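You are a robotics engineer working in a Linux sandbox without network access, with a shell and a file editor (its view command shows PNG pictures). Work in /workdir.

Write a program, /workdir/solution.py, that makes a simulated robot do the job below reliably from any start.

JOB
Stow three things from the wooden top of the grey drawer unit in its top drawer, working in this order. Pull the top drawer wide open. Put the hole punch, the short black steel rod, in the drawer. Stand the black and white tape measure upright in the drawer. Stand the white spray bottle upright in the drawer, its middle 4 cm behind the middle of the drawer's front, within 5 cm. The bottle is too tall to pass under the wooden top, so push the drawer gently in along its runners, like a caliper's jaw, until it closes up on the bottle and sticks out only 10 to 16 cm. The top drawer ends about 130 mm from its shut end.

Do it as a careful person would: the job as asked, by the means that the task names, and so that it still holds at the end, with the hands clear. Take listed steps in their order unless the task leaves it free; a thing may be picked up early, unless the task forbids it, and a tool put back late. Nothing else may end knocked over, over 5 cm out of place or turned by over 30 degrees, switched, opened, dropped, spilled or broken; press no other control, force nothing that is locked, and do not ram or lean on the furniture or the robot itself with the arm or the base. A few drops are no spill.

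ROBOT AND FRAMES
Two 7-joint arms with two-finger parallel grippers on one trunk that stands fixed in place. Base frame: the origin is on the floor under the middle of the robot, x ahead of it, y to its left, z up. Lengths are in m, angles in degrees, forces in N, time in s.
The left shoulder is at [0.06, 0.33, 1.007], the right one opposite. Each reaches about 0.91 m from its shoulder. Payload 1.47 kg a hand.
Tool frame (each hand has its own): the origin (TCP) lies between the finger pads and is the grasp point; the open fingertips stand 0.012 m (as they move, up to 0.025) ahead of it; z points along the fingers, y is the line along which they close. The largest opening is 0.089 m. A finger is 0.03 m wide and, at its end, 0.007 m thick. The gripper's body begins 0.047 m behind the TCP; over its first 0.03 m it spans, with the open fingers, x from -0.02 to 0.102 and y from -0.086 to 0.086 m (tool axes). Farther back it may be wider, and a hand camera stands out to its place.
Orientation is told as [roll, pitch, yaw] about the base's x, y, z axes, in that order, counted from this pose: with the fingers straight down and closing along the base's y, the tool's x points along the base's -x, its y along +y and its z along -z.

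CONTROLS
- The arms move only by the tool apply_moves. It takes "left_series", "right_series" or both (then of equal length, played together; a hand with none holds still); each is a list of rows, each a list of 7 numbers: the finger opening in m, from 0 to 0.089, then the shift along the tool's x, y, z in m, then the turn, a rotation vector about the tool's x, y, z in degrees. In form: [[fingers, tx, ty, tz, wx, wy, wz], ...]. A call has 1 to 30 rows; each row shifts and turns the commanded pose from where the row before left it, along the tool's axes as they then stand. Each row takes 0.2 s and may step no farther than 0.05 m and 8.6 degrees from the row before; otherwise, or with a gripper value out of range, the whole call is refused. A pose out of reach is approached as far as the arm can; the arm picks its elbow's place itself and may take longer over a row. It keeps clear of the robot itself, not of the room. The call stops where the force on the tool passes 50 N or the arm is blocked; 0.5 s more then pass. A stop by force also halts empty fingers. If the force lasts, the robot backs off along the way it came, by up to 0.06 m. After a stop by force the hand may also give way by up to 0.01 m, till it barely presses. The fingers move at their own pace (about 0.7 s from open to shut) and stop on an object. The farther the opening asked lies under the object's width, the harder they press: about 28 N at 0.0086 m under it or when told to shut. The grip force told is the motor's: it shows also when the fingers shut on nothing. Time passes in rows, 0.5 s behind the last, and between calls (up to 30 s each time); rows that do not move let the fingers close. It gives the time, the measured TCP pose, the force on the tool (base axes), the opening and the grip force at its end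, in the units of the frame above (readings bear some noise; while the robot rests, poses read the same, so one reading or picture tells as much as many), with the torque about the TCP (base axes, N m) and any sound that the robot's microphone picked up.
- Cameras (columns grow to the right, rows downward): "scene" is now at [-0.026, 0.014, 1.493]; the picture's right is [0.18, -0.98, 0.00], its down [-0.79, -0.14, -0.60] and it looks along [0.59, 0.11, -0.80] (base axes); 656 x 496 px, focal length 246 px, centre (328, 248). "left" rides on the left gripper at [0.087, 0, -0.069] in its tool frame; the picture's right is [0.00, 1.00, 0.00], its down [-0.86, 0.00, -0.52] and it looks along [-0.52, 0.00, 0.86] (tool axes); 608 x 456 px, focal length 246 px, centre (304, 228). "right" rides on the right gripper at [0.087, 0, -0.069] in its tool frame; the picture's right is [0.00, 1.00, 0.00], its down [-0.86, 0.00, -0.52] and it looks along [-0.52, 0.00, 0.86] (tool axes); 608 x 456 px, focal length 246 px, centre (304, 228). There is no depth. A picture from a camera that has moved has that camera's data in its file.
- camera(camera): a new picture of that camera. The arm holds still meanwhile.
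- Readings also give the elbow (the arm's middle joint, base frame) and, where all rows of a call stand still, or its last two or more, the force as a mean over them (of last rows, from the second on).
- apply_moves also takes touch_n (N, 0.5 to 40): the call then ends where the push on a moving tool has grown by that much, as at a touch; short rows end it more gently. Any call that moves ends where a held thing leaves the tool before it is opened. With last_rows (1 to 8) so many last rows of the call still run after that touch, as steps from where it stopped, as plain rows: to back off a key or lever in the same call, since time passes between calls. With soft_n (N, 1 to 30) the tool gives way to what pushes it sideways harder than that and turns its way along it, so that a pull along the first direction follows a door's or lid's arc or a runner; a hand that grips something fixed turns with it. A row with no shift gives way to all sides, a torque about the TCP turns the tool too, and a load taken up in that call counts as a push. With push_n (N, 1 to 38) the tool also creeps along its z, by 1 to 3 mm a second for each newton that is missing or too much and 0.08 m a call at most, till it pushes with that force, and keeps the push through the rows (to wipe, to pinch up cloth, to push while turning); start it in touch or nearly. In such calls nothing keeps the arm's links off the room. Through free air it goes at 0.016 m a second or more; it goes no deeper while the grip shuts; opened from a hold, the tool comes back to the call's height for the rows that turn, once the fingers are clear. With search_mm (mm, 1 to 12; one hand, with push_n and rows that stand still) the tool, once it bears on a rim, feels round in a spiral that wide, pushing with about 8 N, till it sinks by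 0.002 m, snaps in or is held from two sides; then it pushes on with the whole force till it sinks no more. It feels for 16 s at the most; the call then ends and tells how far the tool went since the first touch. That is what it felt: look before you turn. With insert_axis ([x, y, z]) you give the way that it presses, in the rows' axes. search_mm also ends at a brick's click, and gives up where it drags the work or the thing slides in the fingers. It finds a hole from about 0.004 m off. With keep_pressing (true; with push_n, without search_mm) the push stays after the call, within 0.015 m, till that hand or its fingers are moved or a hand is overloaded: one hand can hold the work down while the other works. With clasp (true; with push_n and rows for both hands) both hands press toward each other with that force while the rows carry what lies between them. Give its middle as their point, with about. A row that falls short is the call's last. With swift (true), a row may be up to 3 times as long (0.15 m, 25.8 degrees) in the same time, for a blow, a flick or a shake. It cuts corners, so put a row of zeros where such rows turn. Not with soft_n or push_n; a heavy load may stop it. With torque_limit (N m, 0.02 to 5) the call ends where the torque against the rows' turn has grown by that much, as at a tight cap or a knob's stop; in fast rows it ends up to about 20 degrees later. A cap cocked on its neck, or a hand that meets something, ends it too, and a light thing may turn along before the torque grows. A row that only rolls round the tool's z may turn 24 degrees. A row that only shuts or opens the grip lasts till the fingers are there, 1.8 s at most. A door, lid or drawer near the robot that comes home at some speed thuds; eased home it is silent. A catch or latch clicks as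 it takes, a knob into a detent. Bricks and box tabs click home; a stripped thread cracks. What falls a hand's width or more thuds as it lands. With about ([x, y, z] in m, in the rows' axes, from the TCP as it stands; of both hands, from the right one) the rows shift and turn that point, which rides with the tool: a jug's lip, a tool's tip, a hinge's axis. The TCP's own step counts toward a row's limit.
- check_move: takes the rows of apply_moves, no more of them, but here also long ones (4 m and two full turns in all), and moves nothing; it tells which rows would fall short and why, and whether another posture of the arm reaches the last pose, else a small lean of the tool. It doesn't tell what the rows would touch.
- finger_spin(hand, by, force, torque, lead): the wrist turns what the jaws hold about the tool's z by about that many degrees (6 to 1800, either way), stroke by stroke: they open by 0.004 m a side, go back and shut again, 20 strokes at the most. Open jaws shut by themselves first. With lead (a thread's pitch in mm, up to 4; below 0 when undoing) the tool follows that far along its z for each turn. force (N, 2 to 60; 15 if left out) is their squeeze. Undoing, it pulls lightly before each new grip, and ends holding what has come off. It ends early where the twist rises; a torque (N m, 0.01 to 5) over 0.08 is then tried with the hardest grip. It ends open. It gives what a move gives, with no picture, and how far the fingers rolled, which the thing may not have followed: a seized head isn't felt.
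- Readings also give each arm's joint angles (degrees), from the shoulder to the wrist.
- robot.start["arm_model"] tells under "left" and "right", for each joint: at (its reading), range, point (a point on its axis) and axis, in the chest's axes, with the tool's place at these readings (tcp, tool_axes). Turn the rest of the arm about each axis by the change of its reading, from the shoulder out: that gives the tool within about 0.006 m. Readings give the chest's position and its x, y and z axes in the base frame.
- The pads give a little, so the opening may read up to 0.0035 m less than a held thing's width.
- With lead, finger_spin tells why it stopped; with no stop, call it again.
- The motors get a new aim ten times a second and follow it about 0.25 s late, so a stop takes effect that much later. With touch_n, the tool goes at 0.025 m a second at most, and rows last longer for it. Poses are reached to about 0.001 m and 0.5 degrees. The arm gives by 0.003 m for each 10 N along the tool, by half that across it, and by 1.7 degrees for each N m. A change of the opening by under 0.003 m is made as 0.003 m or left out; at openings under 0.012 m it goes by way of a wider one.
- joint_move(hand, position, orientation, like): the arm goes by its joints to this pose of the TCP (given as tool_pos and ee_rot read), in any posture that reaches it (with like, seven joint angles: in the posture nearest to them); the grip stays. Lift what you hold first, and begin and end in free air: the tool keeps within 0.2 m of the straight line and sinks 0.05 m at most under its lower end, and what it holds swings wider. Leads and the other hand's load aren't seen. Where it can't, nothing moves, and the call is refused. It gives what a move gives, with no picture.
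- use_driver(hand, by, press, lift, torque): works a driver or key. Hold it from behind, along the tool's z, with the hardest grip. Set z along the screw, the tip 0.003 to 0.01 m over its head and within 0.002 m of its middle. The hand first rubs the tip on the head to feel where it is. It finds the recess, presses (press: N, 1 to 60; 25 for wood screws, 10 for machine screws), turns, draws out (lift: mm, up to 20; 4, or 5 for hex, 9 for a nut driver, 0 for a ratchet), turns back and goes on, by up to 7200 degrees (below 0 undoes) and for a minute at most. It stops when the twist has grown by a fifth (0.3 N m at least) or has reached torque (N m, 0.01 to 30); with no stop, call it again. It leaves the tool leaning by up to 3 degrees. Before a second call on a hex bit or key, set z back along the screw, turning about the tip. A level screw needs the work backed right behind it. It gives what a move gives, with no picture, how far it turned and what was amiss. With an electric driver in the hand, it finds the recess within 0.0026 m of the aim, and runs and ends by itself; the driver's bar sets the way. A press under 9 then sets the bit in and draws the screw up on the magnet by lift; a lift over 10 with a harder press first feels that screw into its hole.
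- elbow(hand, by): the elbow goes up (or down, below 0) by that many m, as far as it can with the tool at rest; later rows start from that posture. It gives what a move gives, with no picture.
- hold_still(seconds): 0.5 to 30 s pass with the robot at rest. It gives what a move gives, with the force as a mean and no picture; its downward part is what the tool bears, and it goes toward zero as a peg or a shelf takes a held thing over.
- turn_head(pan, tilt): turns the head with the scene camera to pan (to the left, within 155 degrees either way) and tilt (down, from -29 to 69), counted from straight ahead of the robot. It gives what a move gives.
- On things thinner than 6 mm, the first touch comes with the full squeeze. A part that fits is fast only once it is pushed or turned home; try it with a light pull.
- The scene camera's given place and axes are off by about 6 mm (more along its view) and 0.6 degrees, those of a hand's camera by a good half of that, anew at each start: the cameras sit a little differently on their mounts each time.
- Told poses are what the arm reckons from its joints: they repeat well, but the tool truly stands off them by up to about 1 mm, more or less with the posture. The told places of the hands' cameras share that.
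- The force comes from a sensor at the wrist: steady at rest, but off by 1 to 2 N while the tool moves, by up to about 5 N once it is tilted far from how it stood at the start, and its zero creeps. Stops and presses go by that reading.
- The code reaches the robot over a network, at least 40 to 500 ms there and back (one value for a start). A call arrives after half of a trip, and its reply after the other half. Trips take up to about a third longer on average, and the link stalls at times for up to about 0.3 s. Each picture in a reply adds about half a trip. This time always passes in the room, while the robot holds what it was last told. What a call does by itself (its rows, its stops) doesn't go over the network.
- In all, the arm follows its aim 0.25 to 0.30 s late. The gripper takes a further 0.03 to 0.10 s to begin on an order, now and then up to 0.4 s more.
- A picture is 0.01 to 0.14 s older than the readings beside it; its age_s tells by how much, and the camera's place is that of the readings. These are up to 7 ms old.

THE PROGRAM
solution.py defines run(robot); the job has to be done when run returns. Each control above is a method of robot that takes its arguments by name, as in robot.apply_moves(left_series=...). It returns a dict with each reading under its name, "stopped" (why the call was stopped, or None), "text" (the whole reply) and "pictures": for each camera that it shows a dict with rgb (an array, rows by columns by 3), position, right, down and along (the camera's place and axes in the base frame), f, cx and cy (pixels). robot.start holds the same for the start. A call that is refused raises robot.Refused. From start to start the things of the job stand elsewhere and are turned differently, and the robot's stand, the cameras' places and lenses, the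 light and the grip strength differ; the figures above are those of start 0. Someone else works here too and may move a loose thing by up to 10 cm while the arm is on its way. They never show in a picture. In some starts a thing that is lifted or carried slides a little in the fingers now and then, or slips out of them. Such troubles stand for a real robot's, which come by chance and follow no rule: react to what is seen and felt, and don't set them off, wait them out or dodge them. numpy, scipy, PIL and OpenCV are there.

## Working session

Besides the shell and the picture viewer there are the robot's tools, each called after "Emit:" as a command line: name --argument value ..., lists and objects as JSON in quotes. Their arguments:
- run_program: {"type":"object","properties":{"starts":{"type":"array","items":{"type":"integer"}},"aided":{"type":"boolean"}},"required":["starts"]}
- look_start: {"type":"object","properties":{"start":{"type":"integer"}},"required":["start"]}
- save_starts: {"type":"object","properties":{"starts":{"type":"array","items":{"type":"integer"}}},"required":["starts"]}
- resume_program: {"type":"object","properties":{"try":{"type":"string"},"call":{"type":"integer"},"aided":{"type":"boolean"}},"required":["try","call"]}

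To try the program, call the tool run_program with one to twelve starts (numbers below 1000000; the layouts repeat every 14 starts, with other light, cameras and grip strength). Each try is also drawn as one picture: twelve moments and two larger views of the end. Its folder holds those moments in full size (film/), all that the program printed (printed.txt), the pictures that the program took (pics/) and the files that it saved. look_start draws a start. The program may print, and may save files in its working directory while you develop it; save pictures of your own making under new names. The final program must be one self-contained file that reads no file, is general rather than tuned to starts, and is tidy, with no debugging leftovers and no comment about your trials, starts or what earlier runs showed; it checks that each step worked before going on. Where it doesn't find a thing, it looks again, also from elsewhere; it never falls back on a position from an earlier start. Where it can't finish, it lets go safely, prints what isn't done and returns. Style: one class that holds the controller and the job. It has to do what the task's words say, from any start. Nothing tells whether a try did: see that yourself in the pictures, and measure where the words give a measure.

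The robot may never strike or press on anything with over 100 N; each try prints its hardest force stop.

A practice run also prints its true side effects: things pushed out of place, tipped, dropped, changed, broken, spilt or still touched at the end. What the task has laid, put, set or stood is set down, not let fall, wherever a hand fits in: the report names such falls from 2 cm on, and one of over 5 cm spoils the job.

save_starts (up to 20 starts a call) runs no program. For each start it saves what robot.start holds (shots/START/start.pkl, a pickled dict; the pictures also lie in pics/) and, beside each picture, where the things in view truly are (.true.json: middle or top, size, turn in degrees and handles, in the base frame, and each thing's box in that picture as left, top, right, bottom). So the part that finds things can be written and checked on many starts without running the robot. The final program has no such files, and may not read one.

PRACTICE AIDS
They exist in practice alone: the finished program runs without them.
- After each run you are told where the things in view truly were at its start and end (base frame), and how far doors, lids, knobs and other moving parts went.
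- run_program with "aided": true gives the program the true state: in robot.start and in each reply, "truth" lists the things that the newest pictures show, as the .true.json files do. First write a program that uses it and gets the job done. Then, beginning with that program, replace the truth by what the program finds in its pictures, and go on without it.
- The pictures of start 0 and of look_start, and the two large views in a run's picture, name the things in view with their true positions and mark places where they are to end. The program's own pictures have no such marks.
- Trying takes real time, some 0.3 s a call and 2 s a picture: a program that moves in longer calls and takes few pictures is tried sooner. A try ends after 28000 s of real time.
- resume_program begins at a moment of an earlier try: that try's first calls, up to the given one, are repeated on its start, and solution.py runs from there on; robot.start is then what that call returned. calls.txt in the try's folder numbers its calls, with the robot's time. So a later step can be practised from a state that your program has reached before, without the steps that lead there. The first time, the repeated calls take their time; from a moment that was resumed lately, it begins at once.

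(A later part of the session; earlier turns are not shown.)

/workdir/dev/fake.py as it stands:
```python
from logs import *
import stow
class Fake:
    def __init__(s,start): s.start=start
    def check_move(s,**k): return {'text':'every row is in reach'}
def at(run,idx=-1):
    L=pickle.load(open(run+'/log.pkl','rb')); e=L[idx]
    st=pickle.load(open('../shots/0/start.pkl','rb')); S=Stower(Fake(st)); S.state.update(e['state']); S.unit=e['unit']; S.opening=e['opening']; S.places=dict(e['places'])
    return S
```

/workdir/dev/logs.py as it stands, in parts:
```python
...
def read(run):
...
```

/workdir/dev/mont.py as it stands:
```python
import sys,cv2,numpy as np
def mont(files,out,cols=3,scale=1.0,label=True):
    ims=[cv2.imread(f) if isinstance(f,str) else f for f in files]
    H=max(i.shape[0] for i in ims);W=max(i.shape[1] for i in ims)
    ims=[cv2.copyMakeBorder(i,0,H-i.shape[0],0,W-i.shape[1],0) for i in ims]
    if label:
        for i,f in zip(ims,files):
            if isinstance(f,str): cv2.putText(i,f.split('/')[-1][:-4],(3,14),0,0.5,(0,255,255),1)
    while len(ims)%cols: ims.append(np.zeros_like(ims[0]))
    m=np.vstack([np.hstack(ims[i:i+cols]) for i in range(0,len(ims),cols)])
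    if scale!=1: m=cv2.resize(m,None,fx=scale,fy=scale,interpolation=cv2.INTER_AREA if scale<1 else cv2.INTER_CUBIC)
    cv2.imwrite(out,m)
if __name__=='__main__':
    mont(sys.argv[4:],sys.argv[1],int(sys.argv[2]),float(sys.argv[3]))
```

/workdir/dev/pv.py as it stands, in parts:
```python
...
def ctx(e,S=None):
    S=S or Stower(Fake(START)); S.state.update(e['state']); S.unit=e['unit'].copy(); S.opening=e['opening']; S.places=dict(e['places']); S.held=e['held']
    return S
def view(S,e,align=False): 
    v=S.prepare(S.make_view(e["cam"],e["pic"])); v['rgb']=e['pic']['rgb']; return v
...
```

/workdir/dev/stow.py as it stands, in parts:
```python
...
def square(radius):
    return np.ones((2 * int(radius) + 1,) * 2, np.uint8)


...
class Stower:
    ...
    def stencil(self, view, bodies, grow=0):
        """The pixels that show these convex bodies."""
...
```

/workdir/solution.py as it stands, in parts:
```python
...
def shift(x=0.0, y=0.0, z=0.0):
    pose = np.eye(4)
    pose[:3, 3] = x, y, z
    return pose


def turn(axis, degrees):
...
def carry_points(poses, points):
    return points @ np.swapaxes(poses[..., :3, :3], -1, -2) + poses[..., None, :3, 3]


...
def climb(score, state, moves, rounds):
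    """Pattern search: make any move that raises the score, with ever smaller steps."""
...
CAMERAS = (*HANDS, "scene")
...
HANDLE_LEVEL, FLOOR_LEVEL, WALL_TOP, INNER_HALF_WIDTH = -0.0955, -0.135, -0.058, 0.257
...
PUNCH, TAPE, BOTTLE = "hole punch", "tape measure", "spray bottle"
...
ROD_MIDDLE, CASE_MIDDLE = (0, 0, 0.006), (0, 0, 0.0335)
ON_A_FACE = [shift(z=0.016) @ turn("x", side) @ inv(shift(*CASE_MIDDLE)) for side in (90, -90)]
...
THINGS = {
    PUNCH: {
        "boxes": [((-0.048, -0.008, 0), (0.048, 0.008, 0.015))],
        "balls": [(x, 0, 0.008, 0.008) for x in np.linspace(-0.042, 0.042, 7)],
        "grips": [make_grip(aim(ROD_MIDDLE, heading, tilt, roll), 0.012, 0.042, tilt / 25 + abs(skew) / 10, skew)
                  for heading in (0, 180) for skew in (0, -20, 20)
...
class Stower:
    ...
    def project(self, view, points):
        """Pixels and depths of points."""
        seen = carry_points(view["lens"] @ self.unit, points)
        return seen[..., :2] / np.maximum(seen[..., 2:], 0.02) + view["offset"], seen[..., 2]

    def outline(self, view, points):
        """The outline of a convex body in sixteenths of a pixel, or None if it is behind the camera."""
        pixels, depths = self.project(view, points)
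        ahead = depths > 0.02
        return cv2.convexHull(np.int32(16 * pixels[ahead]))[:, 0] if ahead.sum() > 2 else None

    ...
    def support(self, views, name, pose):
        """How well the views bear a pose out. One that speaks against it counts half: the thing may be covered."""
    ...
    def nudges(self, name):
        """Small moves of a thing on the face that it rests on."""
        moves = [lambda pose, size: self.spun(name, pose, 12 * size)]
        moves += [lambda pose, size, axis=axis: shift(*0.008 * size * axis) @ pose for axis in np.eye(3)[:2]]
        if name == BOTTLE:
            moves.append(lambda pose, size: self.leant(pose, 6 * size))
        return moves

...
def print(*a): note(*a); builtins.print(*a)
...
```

View /tmp/a.png

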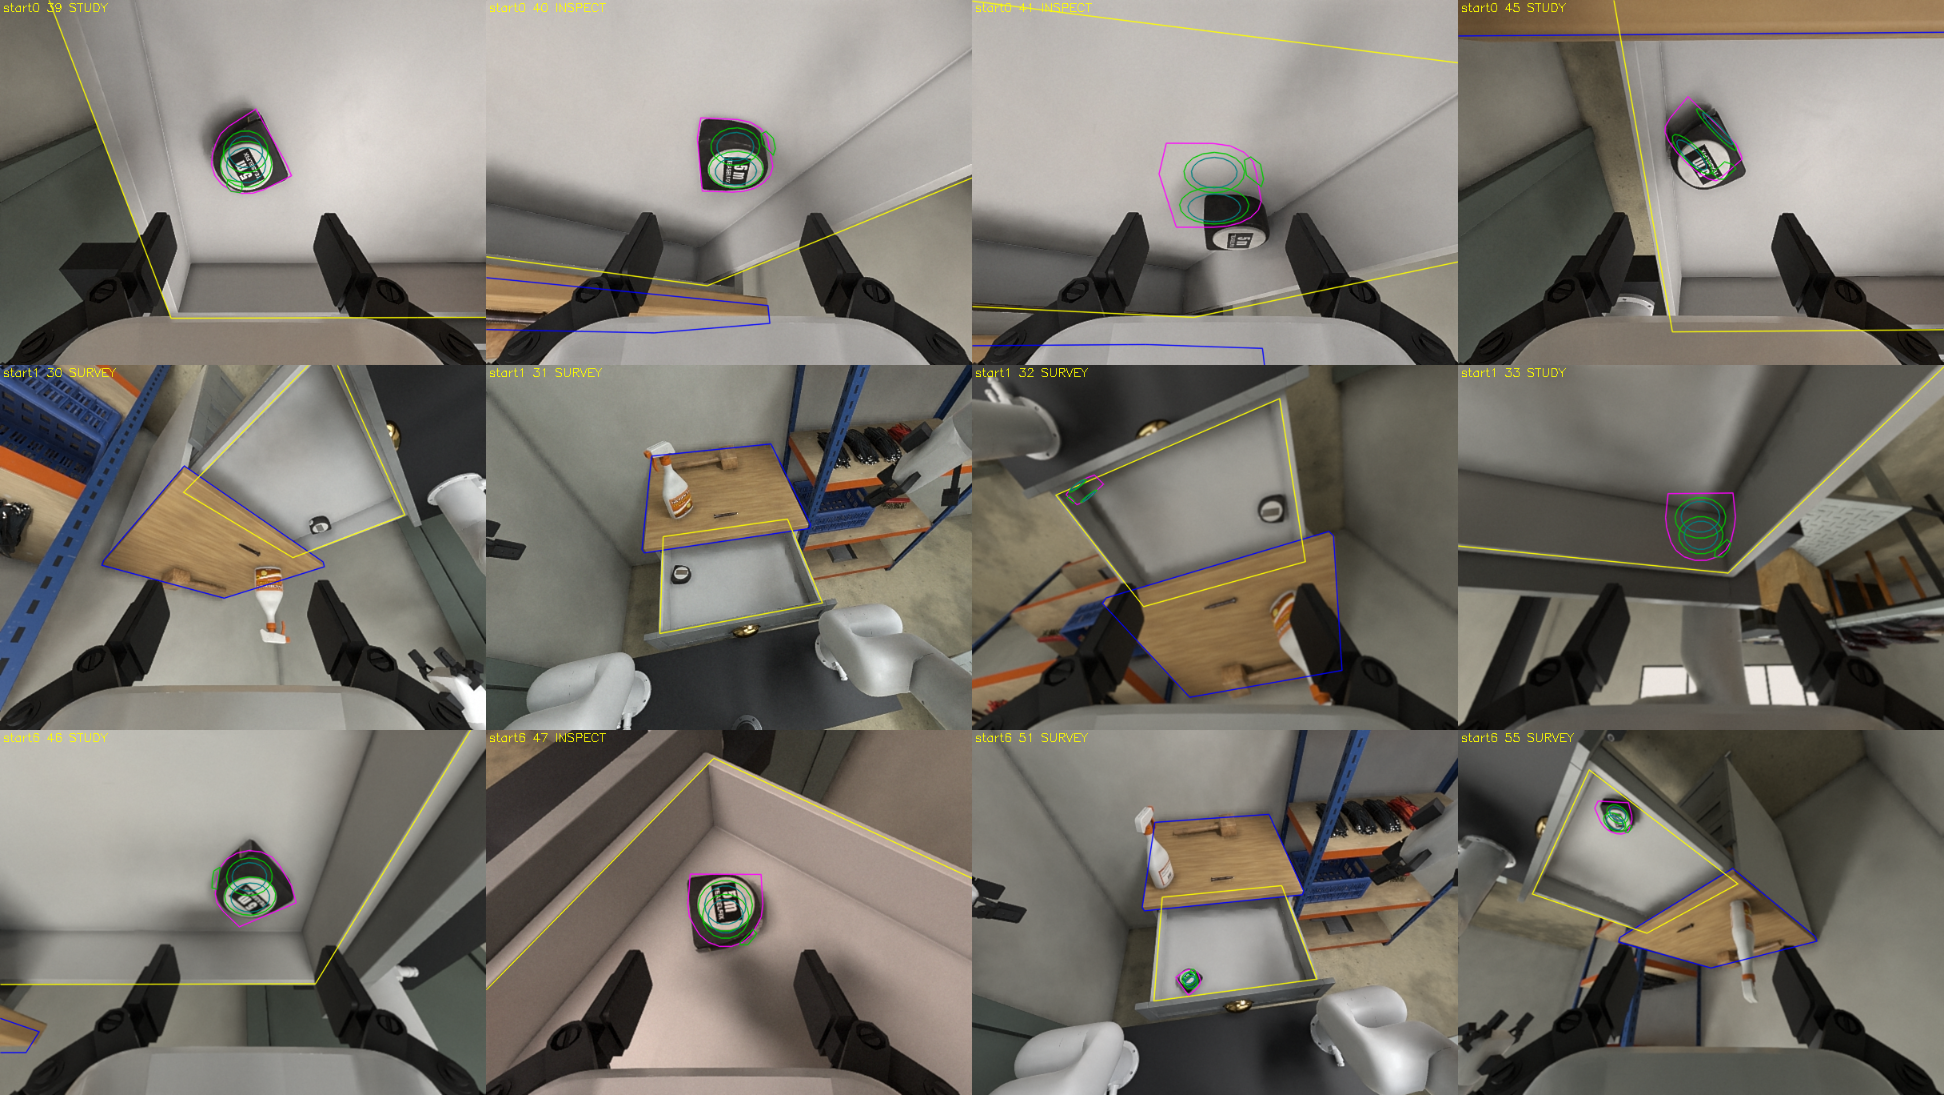

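```bash
cd /workdir/dev; export OMP_NUM_THREADS=1 OPENBLAS_NUM_THREADS=1; cat > td.py <<'E'
from pv import *
import os
def episodes():
    out=[]
    for run in sorted(glob.glob('../runs/019_start[0-467]'))+['../runs/018_start18']+sorted(glob.glob('../runs/02[0-9]_start*')):
        if not os.path.exists(run+'/log.pkl') or 'TapeDropper' not in open(run+'/solution.py').read() and '018' not in run: continue
        L=pickle.load(open(run+'/log.pkl','rb')); cur=None; t=None; k=0; eps={}
        for k,e in enumerate(L):
            grp=[k]
            if e['tag']=='SURVEY':
                if not(e['cam']=='left' and k+2<len(L) and [x['cam'] for x in L[k:k+3]]==list(CAMERAS)): continue
                grp=[k,k+1,k+2]
            ts=[L[i]['truth'][TAPE] for i in grp if TAPE in L[i]['truth']]
            if not ts or ts[0]['centre'][2]>0.85 or e['opening']<0.33 or e['tag'] not in('SURVEY','STUDY','INSPECT') or e['held']: continue
            t=ts[0]; key=(tuple(t['centre']),t['yaw'])
            ep=eps.setdefault(key,dict(run=run[8:],truth=t,SURVEY=[],STUDY=[],INSPECT=[]))
            if len(ep[e['tag']])<(1 if e['tag']!='INSPECT' else 6): ep[e['tag']].append([L[i] for i in grp])
        out+=list(eps.values())[:8]
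    return out
def load(es):
    S=None; V=[]
    for e in es:
        e=dict(e); p=e['pic']=dict(e['pic']); p['rgb']=cv2.imdecode(p['rgb'],1)
        for k in('position','right','down','along'): p[k]=np.array(p[k])
        S=ctx(e,S); S.places.pop(TAPE,None); V.append(view(S,e))
    return S,V
def candidates(S,t):
    c=inv(S.unit)@shift(*t['centre']); c[2,3]=FLOOR_LEVEL
    if t['tilt']<20: return [c@turn('z',t['yaw']+a) for a in (0,180)]
    if t['centre'][2]<0.785: return [c@turn('z',t['yaw']+a)@r for a in (0,180) for r in ON_A_FACE]
    return [c@turn('z',t['yaw']+a)@shift(z=0.0345)@turn('y',b*t['tilt'])@inv(shift(*CASE_MIDDLE)) for a in (0,180) for b in (1,-1)]
if __name__=='__main__':
    E=episodes(); pickle.dump(E,open('tape_eps.pkl','wb')); print(len(E),sum(len(e['STUDY']) for e in E),sum(len(e['INSPECT']) for e in E))
E
python td.py; cat > t4.py <<'E'
from td import *
E=pickle.load(open('tape_eps.pkl','rb')); ims=[]
for i,ep in enumerate(E):
    for es in ep['STUDY']:
        S,V=load(es); v=V[0]; f=lambda p:S.support(V,TAPE,p)
        Q=max((climb(f,P,S.nudges(TAPE)[1:],3) for P in candidates(S,ep['truth'])),key=first)[1]
        c=S.project(v,carry_points(Q,np.array([CASE_MIDDLE])))[0][0].astype(int); r=70; x0,y0=np.clip(c-r,0,[608-2*r,456-2*r])
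        im=cv2.resize(v['rgb'][y0:y0+2*r,x0:x0+2*r,::-1],None,fx=1.5,fy=1.5,interpolation=cv2.INTER_CUBIC)
        o=S.outline(v,carry_points(Q,THINGS[TAPE]['parts'][0][1]))
        if o is not None: cv2.polylines(im,[np.int32(((o/16+0.5-[x0,y0])*1.5-0.5)*16)],True,(255,0,255),1,cv2.LINE_AA,4)
        cv2.putText(im,str(i),(3,14),0,0.5,(0,255,255),1); ims.append(im)
mont(ims,'/tmp/a.png',9)
E
python t4.py
```

```text
45 43 127
```

View /tmp/a.png

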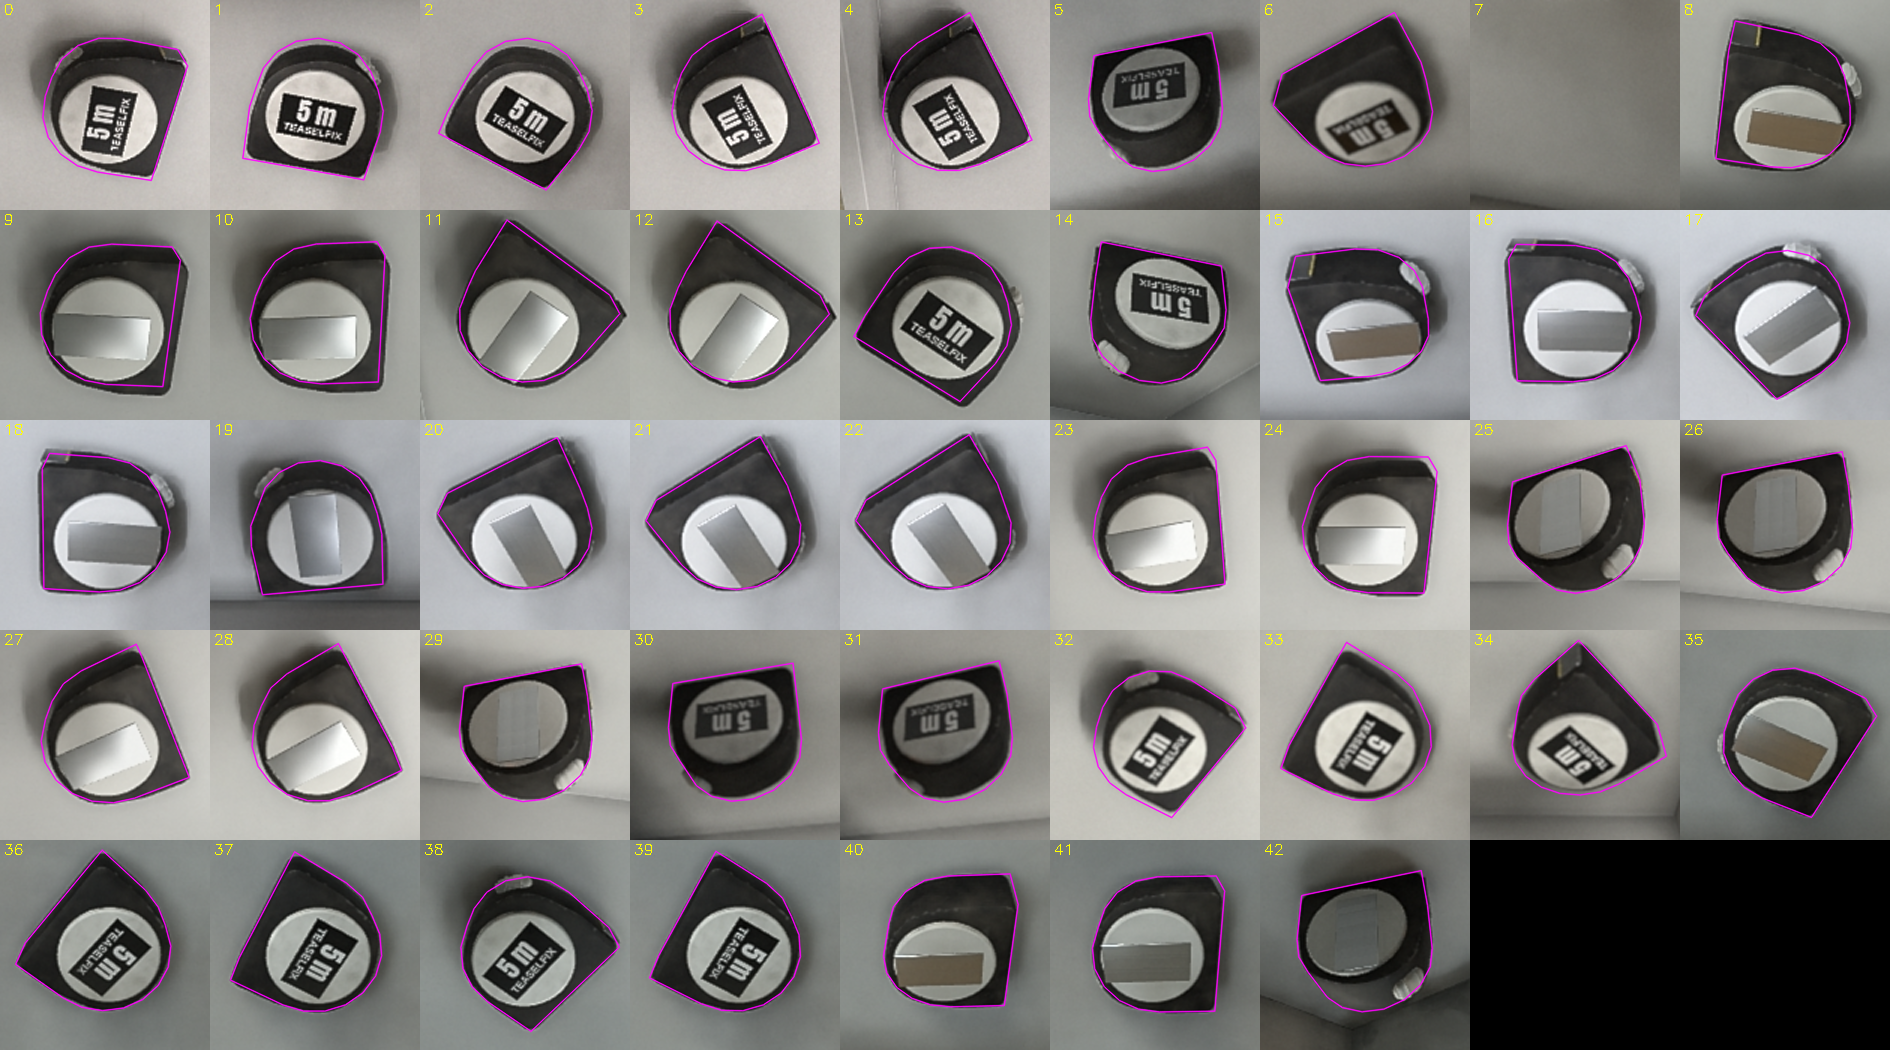

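```bash
cd /workdir/dev; export OMP_NUM_THREADS=1 OPENBLAS_NUM_THREADS=1; cat > t5.py <<'E'
from td import *
E=pickle.load(open('tape_eps.pkl','rb')); ims=[]
for i,ep in enumerate(E):
    if i%2: continue
    for es in ep['STUDY']:
        S,V=load(es); v=V[0]; f=lambda p:S.support(V,TAPE,p)
        Q=max((climb(f,P,S.nudges(TAPE)[1:],3) for P in candidates(S,ep['truth'])),key=first)[1]
        light=v['tones'][2]; floor=v['drawer']&~v['hidden']; dark=np.median(light[floor])-0.05-light
        body=S.stencil(v,[carry_points(Q,THINGS[TAPE]['parts'][0][1])]); 
        if not body.any(): continue
        discs=[carry_points(Q,p) for pa,p in THINGS[TAPE]['parts'][1:3]]; disc=S.stencil(v,[min(discs,key=lambda d:norm(d.mean(0)-v['eye']))],3)
        inner=cv2.erode(np.uint8(body),square(3))>0; ring=(cv2.dilate(np.uint8(body),square(14))>0)&~(cv2.dilate(np.uint8(body),square(4))>0)&floor
        q=lambda m:np.round(np.percentile(dark[m],[5,25,50,75,95]),2).tolist()
        print(i,'case',q(inner&~disc),'round',q(ring),'floor',np.round(np.percentile(dark[floor&~body],[95,99]),2))
        c=S.project(v,carry_points(Q,np.array([CASE_MIDDLE])))[0][0].astype(int); r=70; x0,y0=np.clip(c-r,0,[608-2*r,456-2*r])
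        ims.append(cv2.resize(np.uint8(255*v['colours'][2][y0:y0+2*r,x0:x0+2*r,None].repeat(3,2)),None,fx=1.5,fy=1.5))
for i,ep in enumerate(E):
    if i%4: continue
    for es in ep['SURVEY']:
        S,V=load(es); Q=candidates(S,ep['truth'])[0]
        for v in V[::2]:
            c=S.project(v,carry_points(Q,np.array([CASE_MIDDLE])))[0][0].astype(int); r=35; x0,y0=np.clip(c-r,0,[608-2*r,456-2*r])
            a=v['rgb'][y0:y0+2*r,x0:x0+2*r,::-1].copy(); ims.append(cv2.resize(a,None,fx=3,fy=3))
            ims.append(cv2.resize(np.uint8(255*v['colours'][2][y0:y0+2*r,x0:x0+2*r,None].repeat(3,2)),None,fx=3,fy=3))
mont(ims[:21]+ims[21:21+42],'/tmp/a.png',9)
E
python t5.py
```

```text
0 case [0.65, 0.88, 1.03, 1.28, 1.57] round [-0.26, -0.22, -0.18, 0.01, 0.4] floor [0.36 0.75]
2 case [0.56, 0.93, 1.06, 1.19, 1.47] round [-0.15, -0.14, -0.13, -0.04, 0.12] floor [0.61 0.83]
4 case [0.93, 1.03, 1.31, 1.54, 1.92] round [-0.1, -0.07, 0.02, 0.22, 0.91] floor [0.4  0.77]
6 case [0.98, 1.13, 1.21, 1.28, 1.42] round [-0.13, -0.11, -0.06, 0.08, 0.25] floor [0.82 1.05]
8 case [0.63, 0.9, 1.01, 1.19, 1.31] round [-0.19, -0.16, -0.03, 0.2, 0.34] floor [0.56 0.72]
10 case [0.14, 0.77, 0.99, 1.4, 1.53] round [-0.18, -0.15, -0.12, 0.25, 0.52] floor [0.47 0.75]
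12 case [0.46, 0.82, 1.03, 1.13, 1.34] round [-0.21, -0.16, -0.12, 0.07, 0.63] floor [0.48 0.76]
14 case [-0.14, 0.9, 1.01, 1.13, 1.53] round [-0.15, -0.09, 0.01, 0.18, 0.36] floor [0.38 0.52]
16 case [0.46, 0.79, 0.86, 0.95, 1.28] round [-0.19, -0.15, -0.12, -0.03, 0.41] floor [0.87 1.07]
18 case [0.42, 0.83, 0.91, 1.02, 1.34] round [-0.16, -0.14, -0.1, 0.02, 0.6] floor [0.84 1.05]
20 case [0.66, 0.8, 0.93, 1.1, 1.23] round [-0.17, -0.13, -0.1, -0.03, 0.53] floor [0.86 1.06]
22 case [0.67, 0.79, 0.91, 1.05, 1.19] round [-0.16, -0.12, -0.09, -0.02, 0.49] floor [0.85 1.05]
24 case [0.59, 0.73, 1.03, 1.4, 1.57] round [-0.28, -0.25, -0.2, 0.08, 0.43] floor [0.39 0.64]
26 case [0.2, 0.94, 1.16, 1.47, 1.78] round [-0.26, -0.22, -0.12, 0.02, 0.61] floor [0.7  0.94]
28 case [0.7, 0.77, 0.92, 1.31, 1.56] round [-0.26, -0.21, -0.18, -0.05, 0.49] floor [0.4  0.68]
30 case [1.1, 1.35, 1.45, 1.69, 1.84] round [-0.1, -0.06, -0.0, 0.13, 0.5] floor [0.86 0.99]
32 case [0.48, 0.91, 1.06, 1.35, 1.58] round [-0.17, -0.12, -0.1, 0.02, 0.61] floor [0.39 0.69]
34 case [0.82, 1.17, 1.25, 1.33, 1.48] round [-0.08, -0.02, 0.08, 0.25, 0.49] floor [0.49 0.7 ]
36 case [0.77, 1.0, 1.08, 1.15, 1.25] round [-0.14, -0.12, -0.1, -0.01, 0.08] floor [0.47 0.65]
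38 case [0.43, 0.96, 1.09, 1.35, 1.5] round [-0.15, -0.1, -0.07, 0.12, 0.59] floor [0.34 0.63]
40 case [0.69, 0.9, 1.0, 1.18, 1.35] round [-0.16, -0.14, -0.1, 0.03, 0.14] floor [0.49 0.69]
42 case [0.18, 0.57, 1.27, 1.61, 1.91] round [-0.03, 0.03, 0.29, 0.55, 0.89] floor [0.55 0.79]
```

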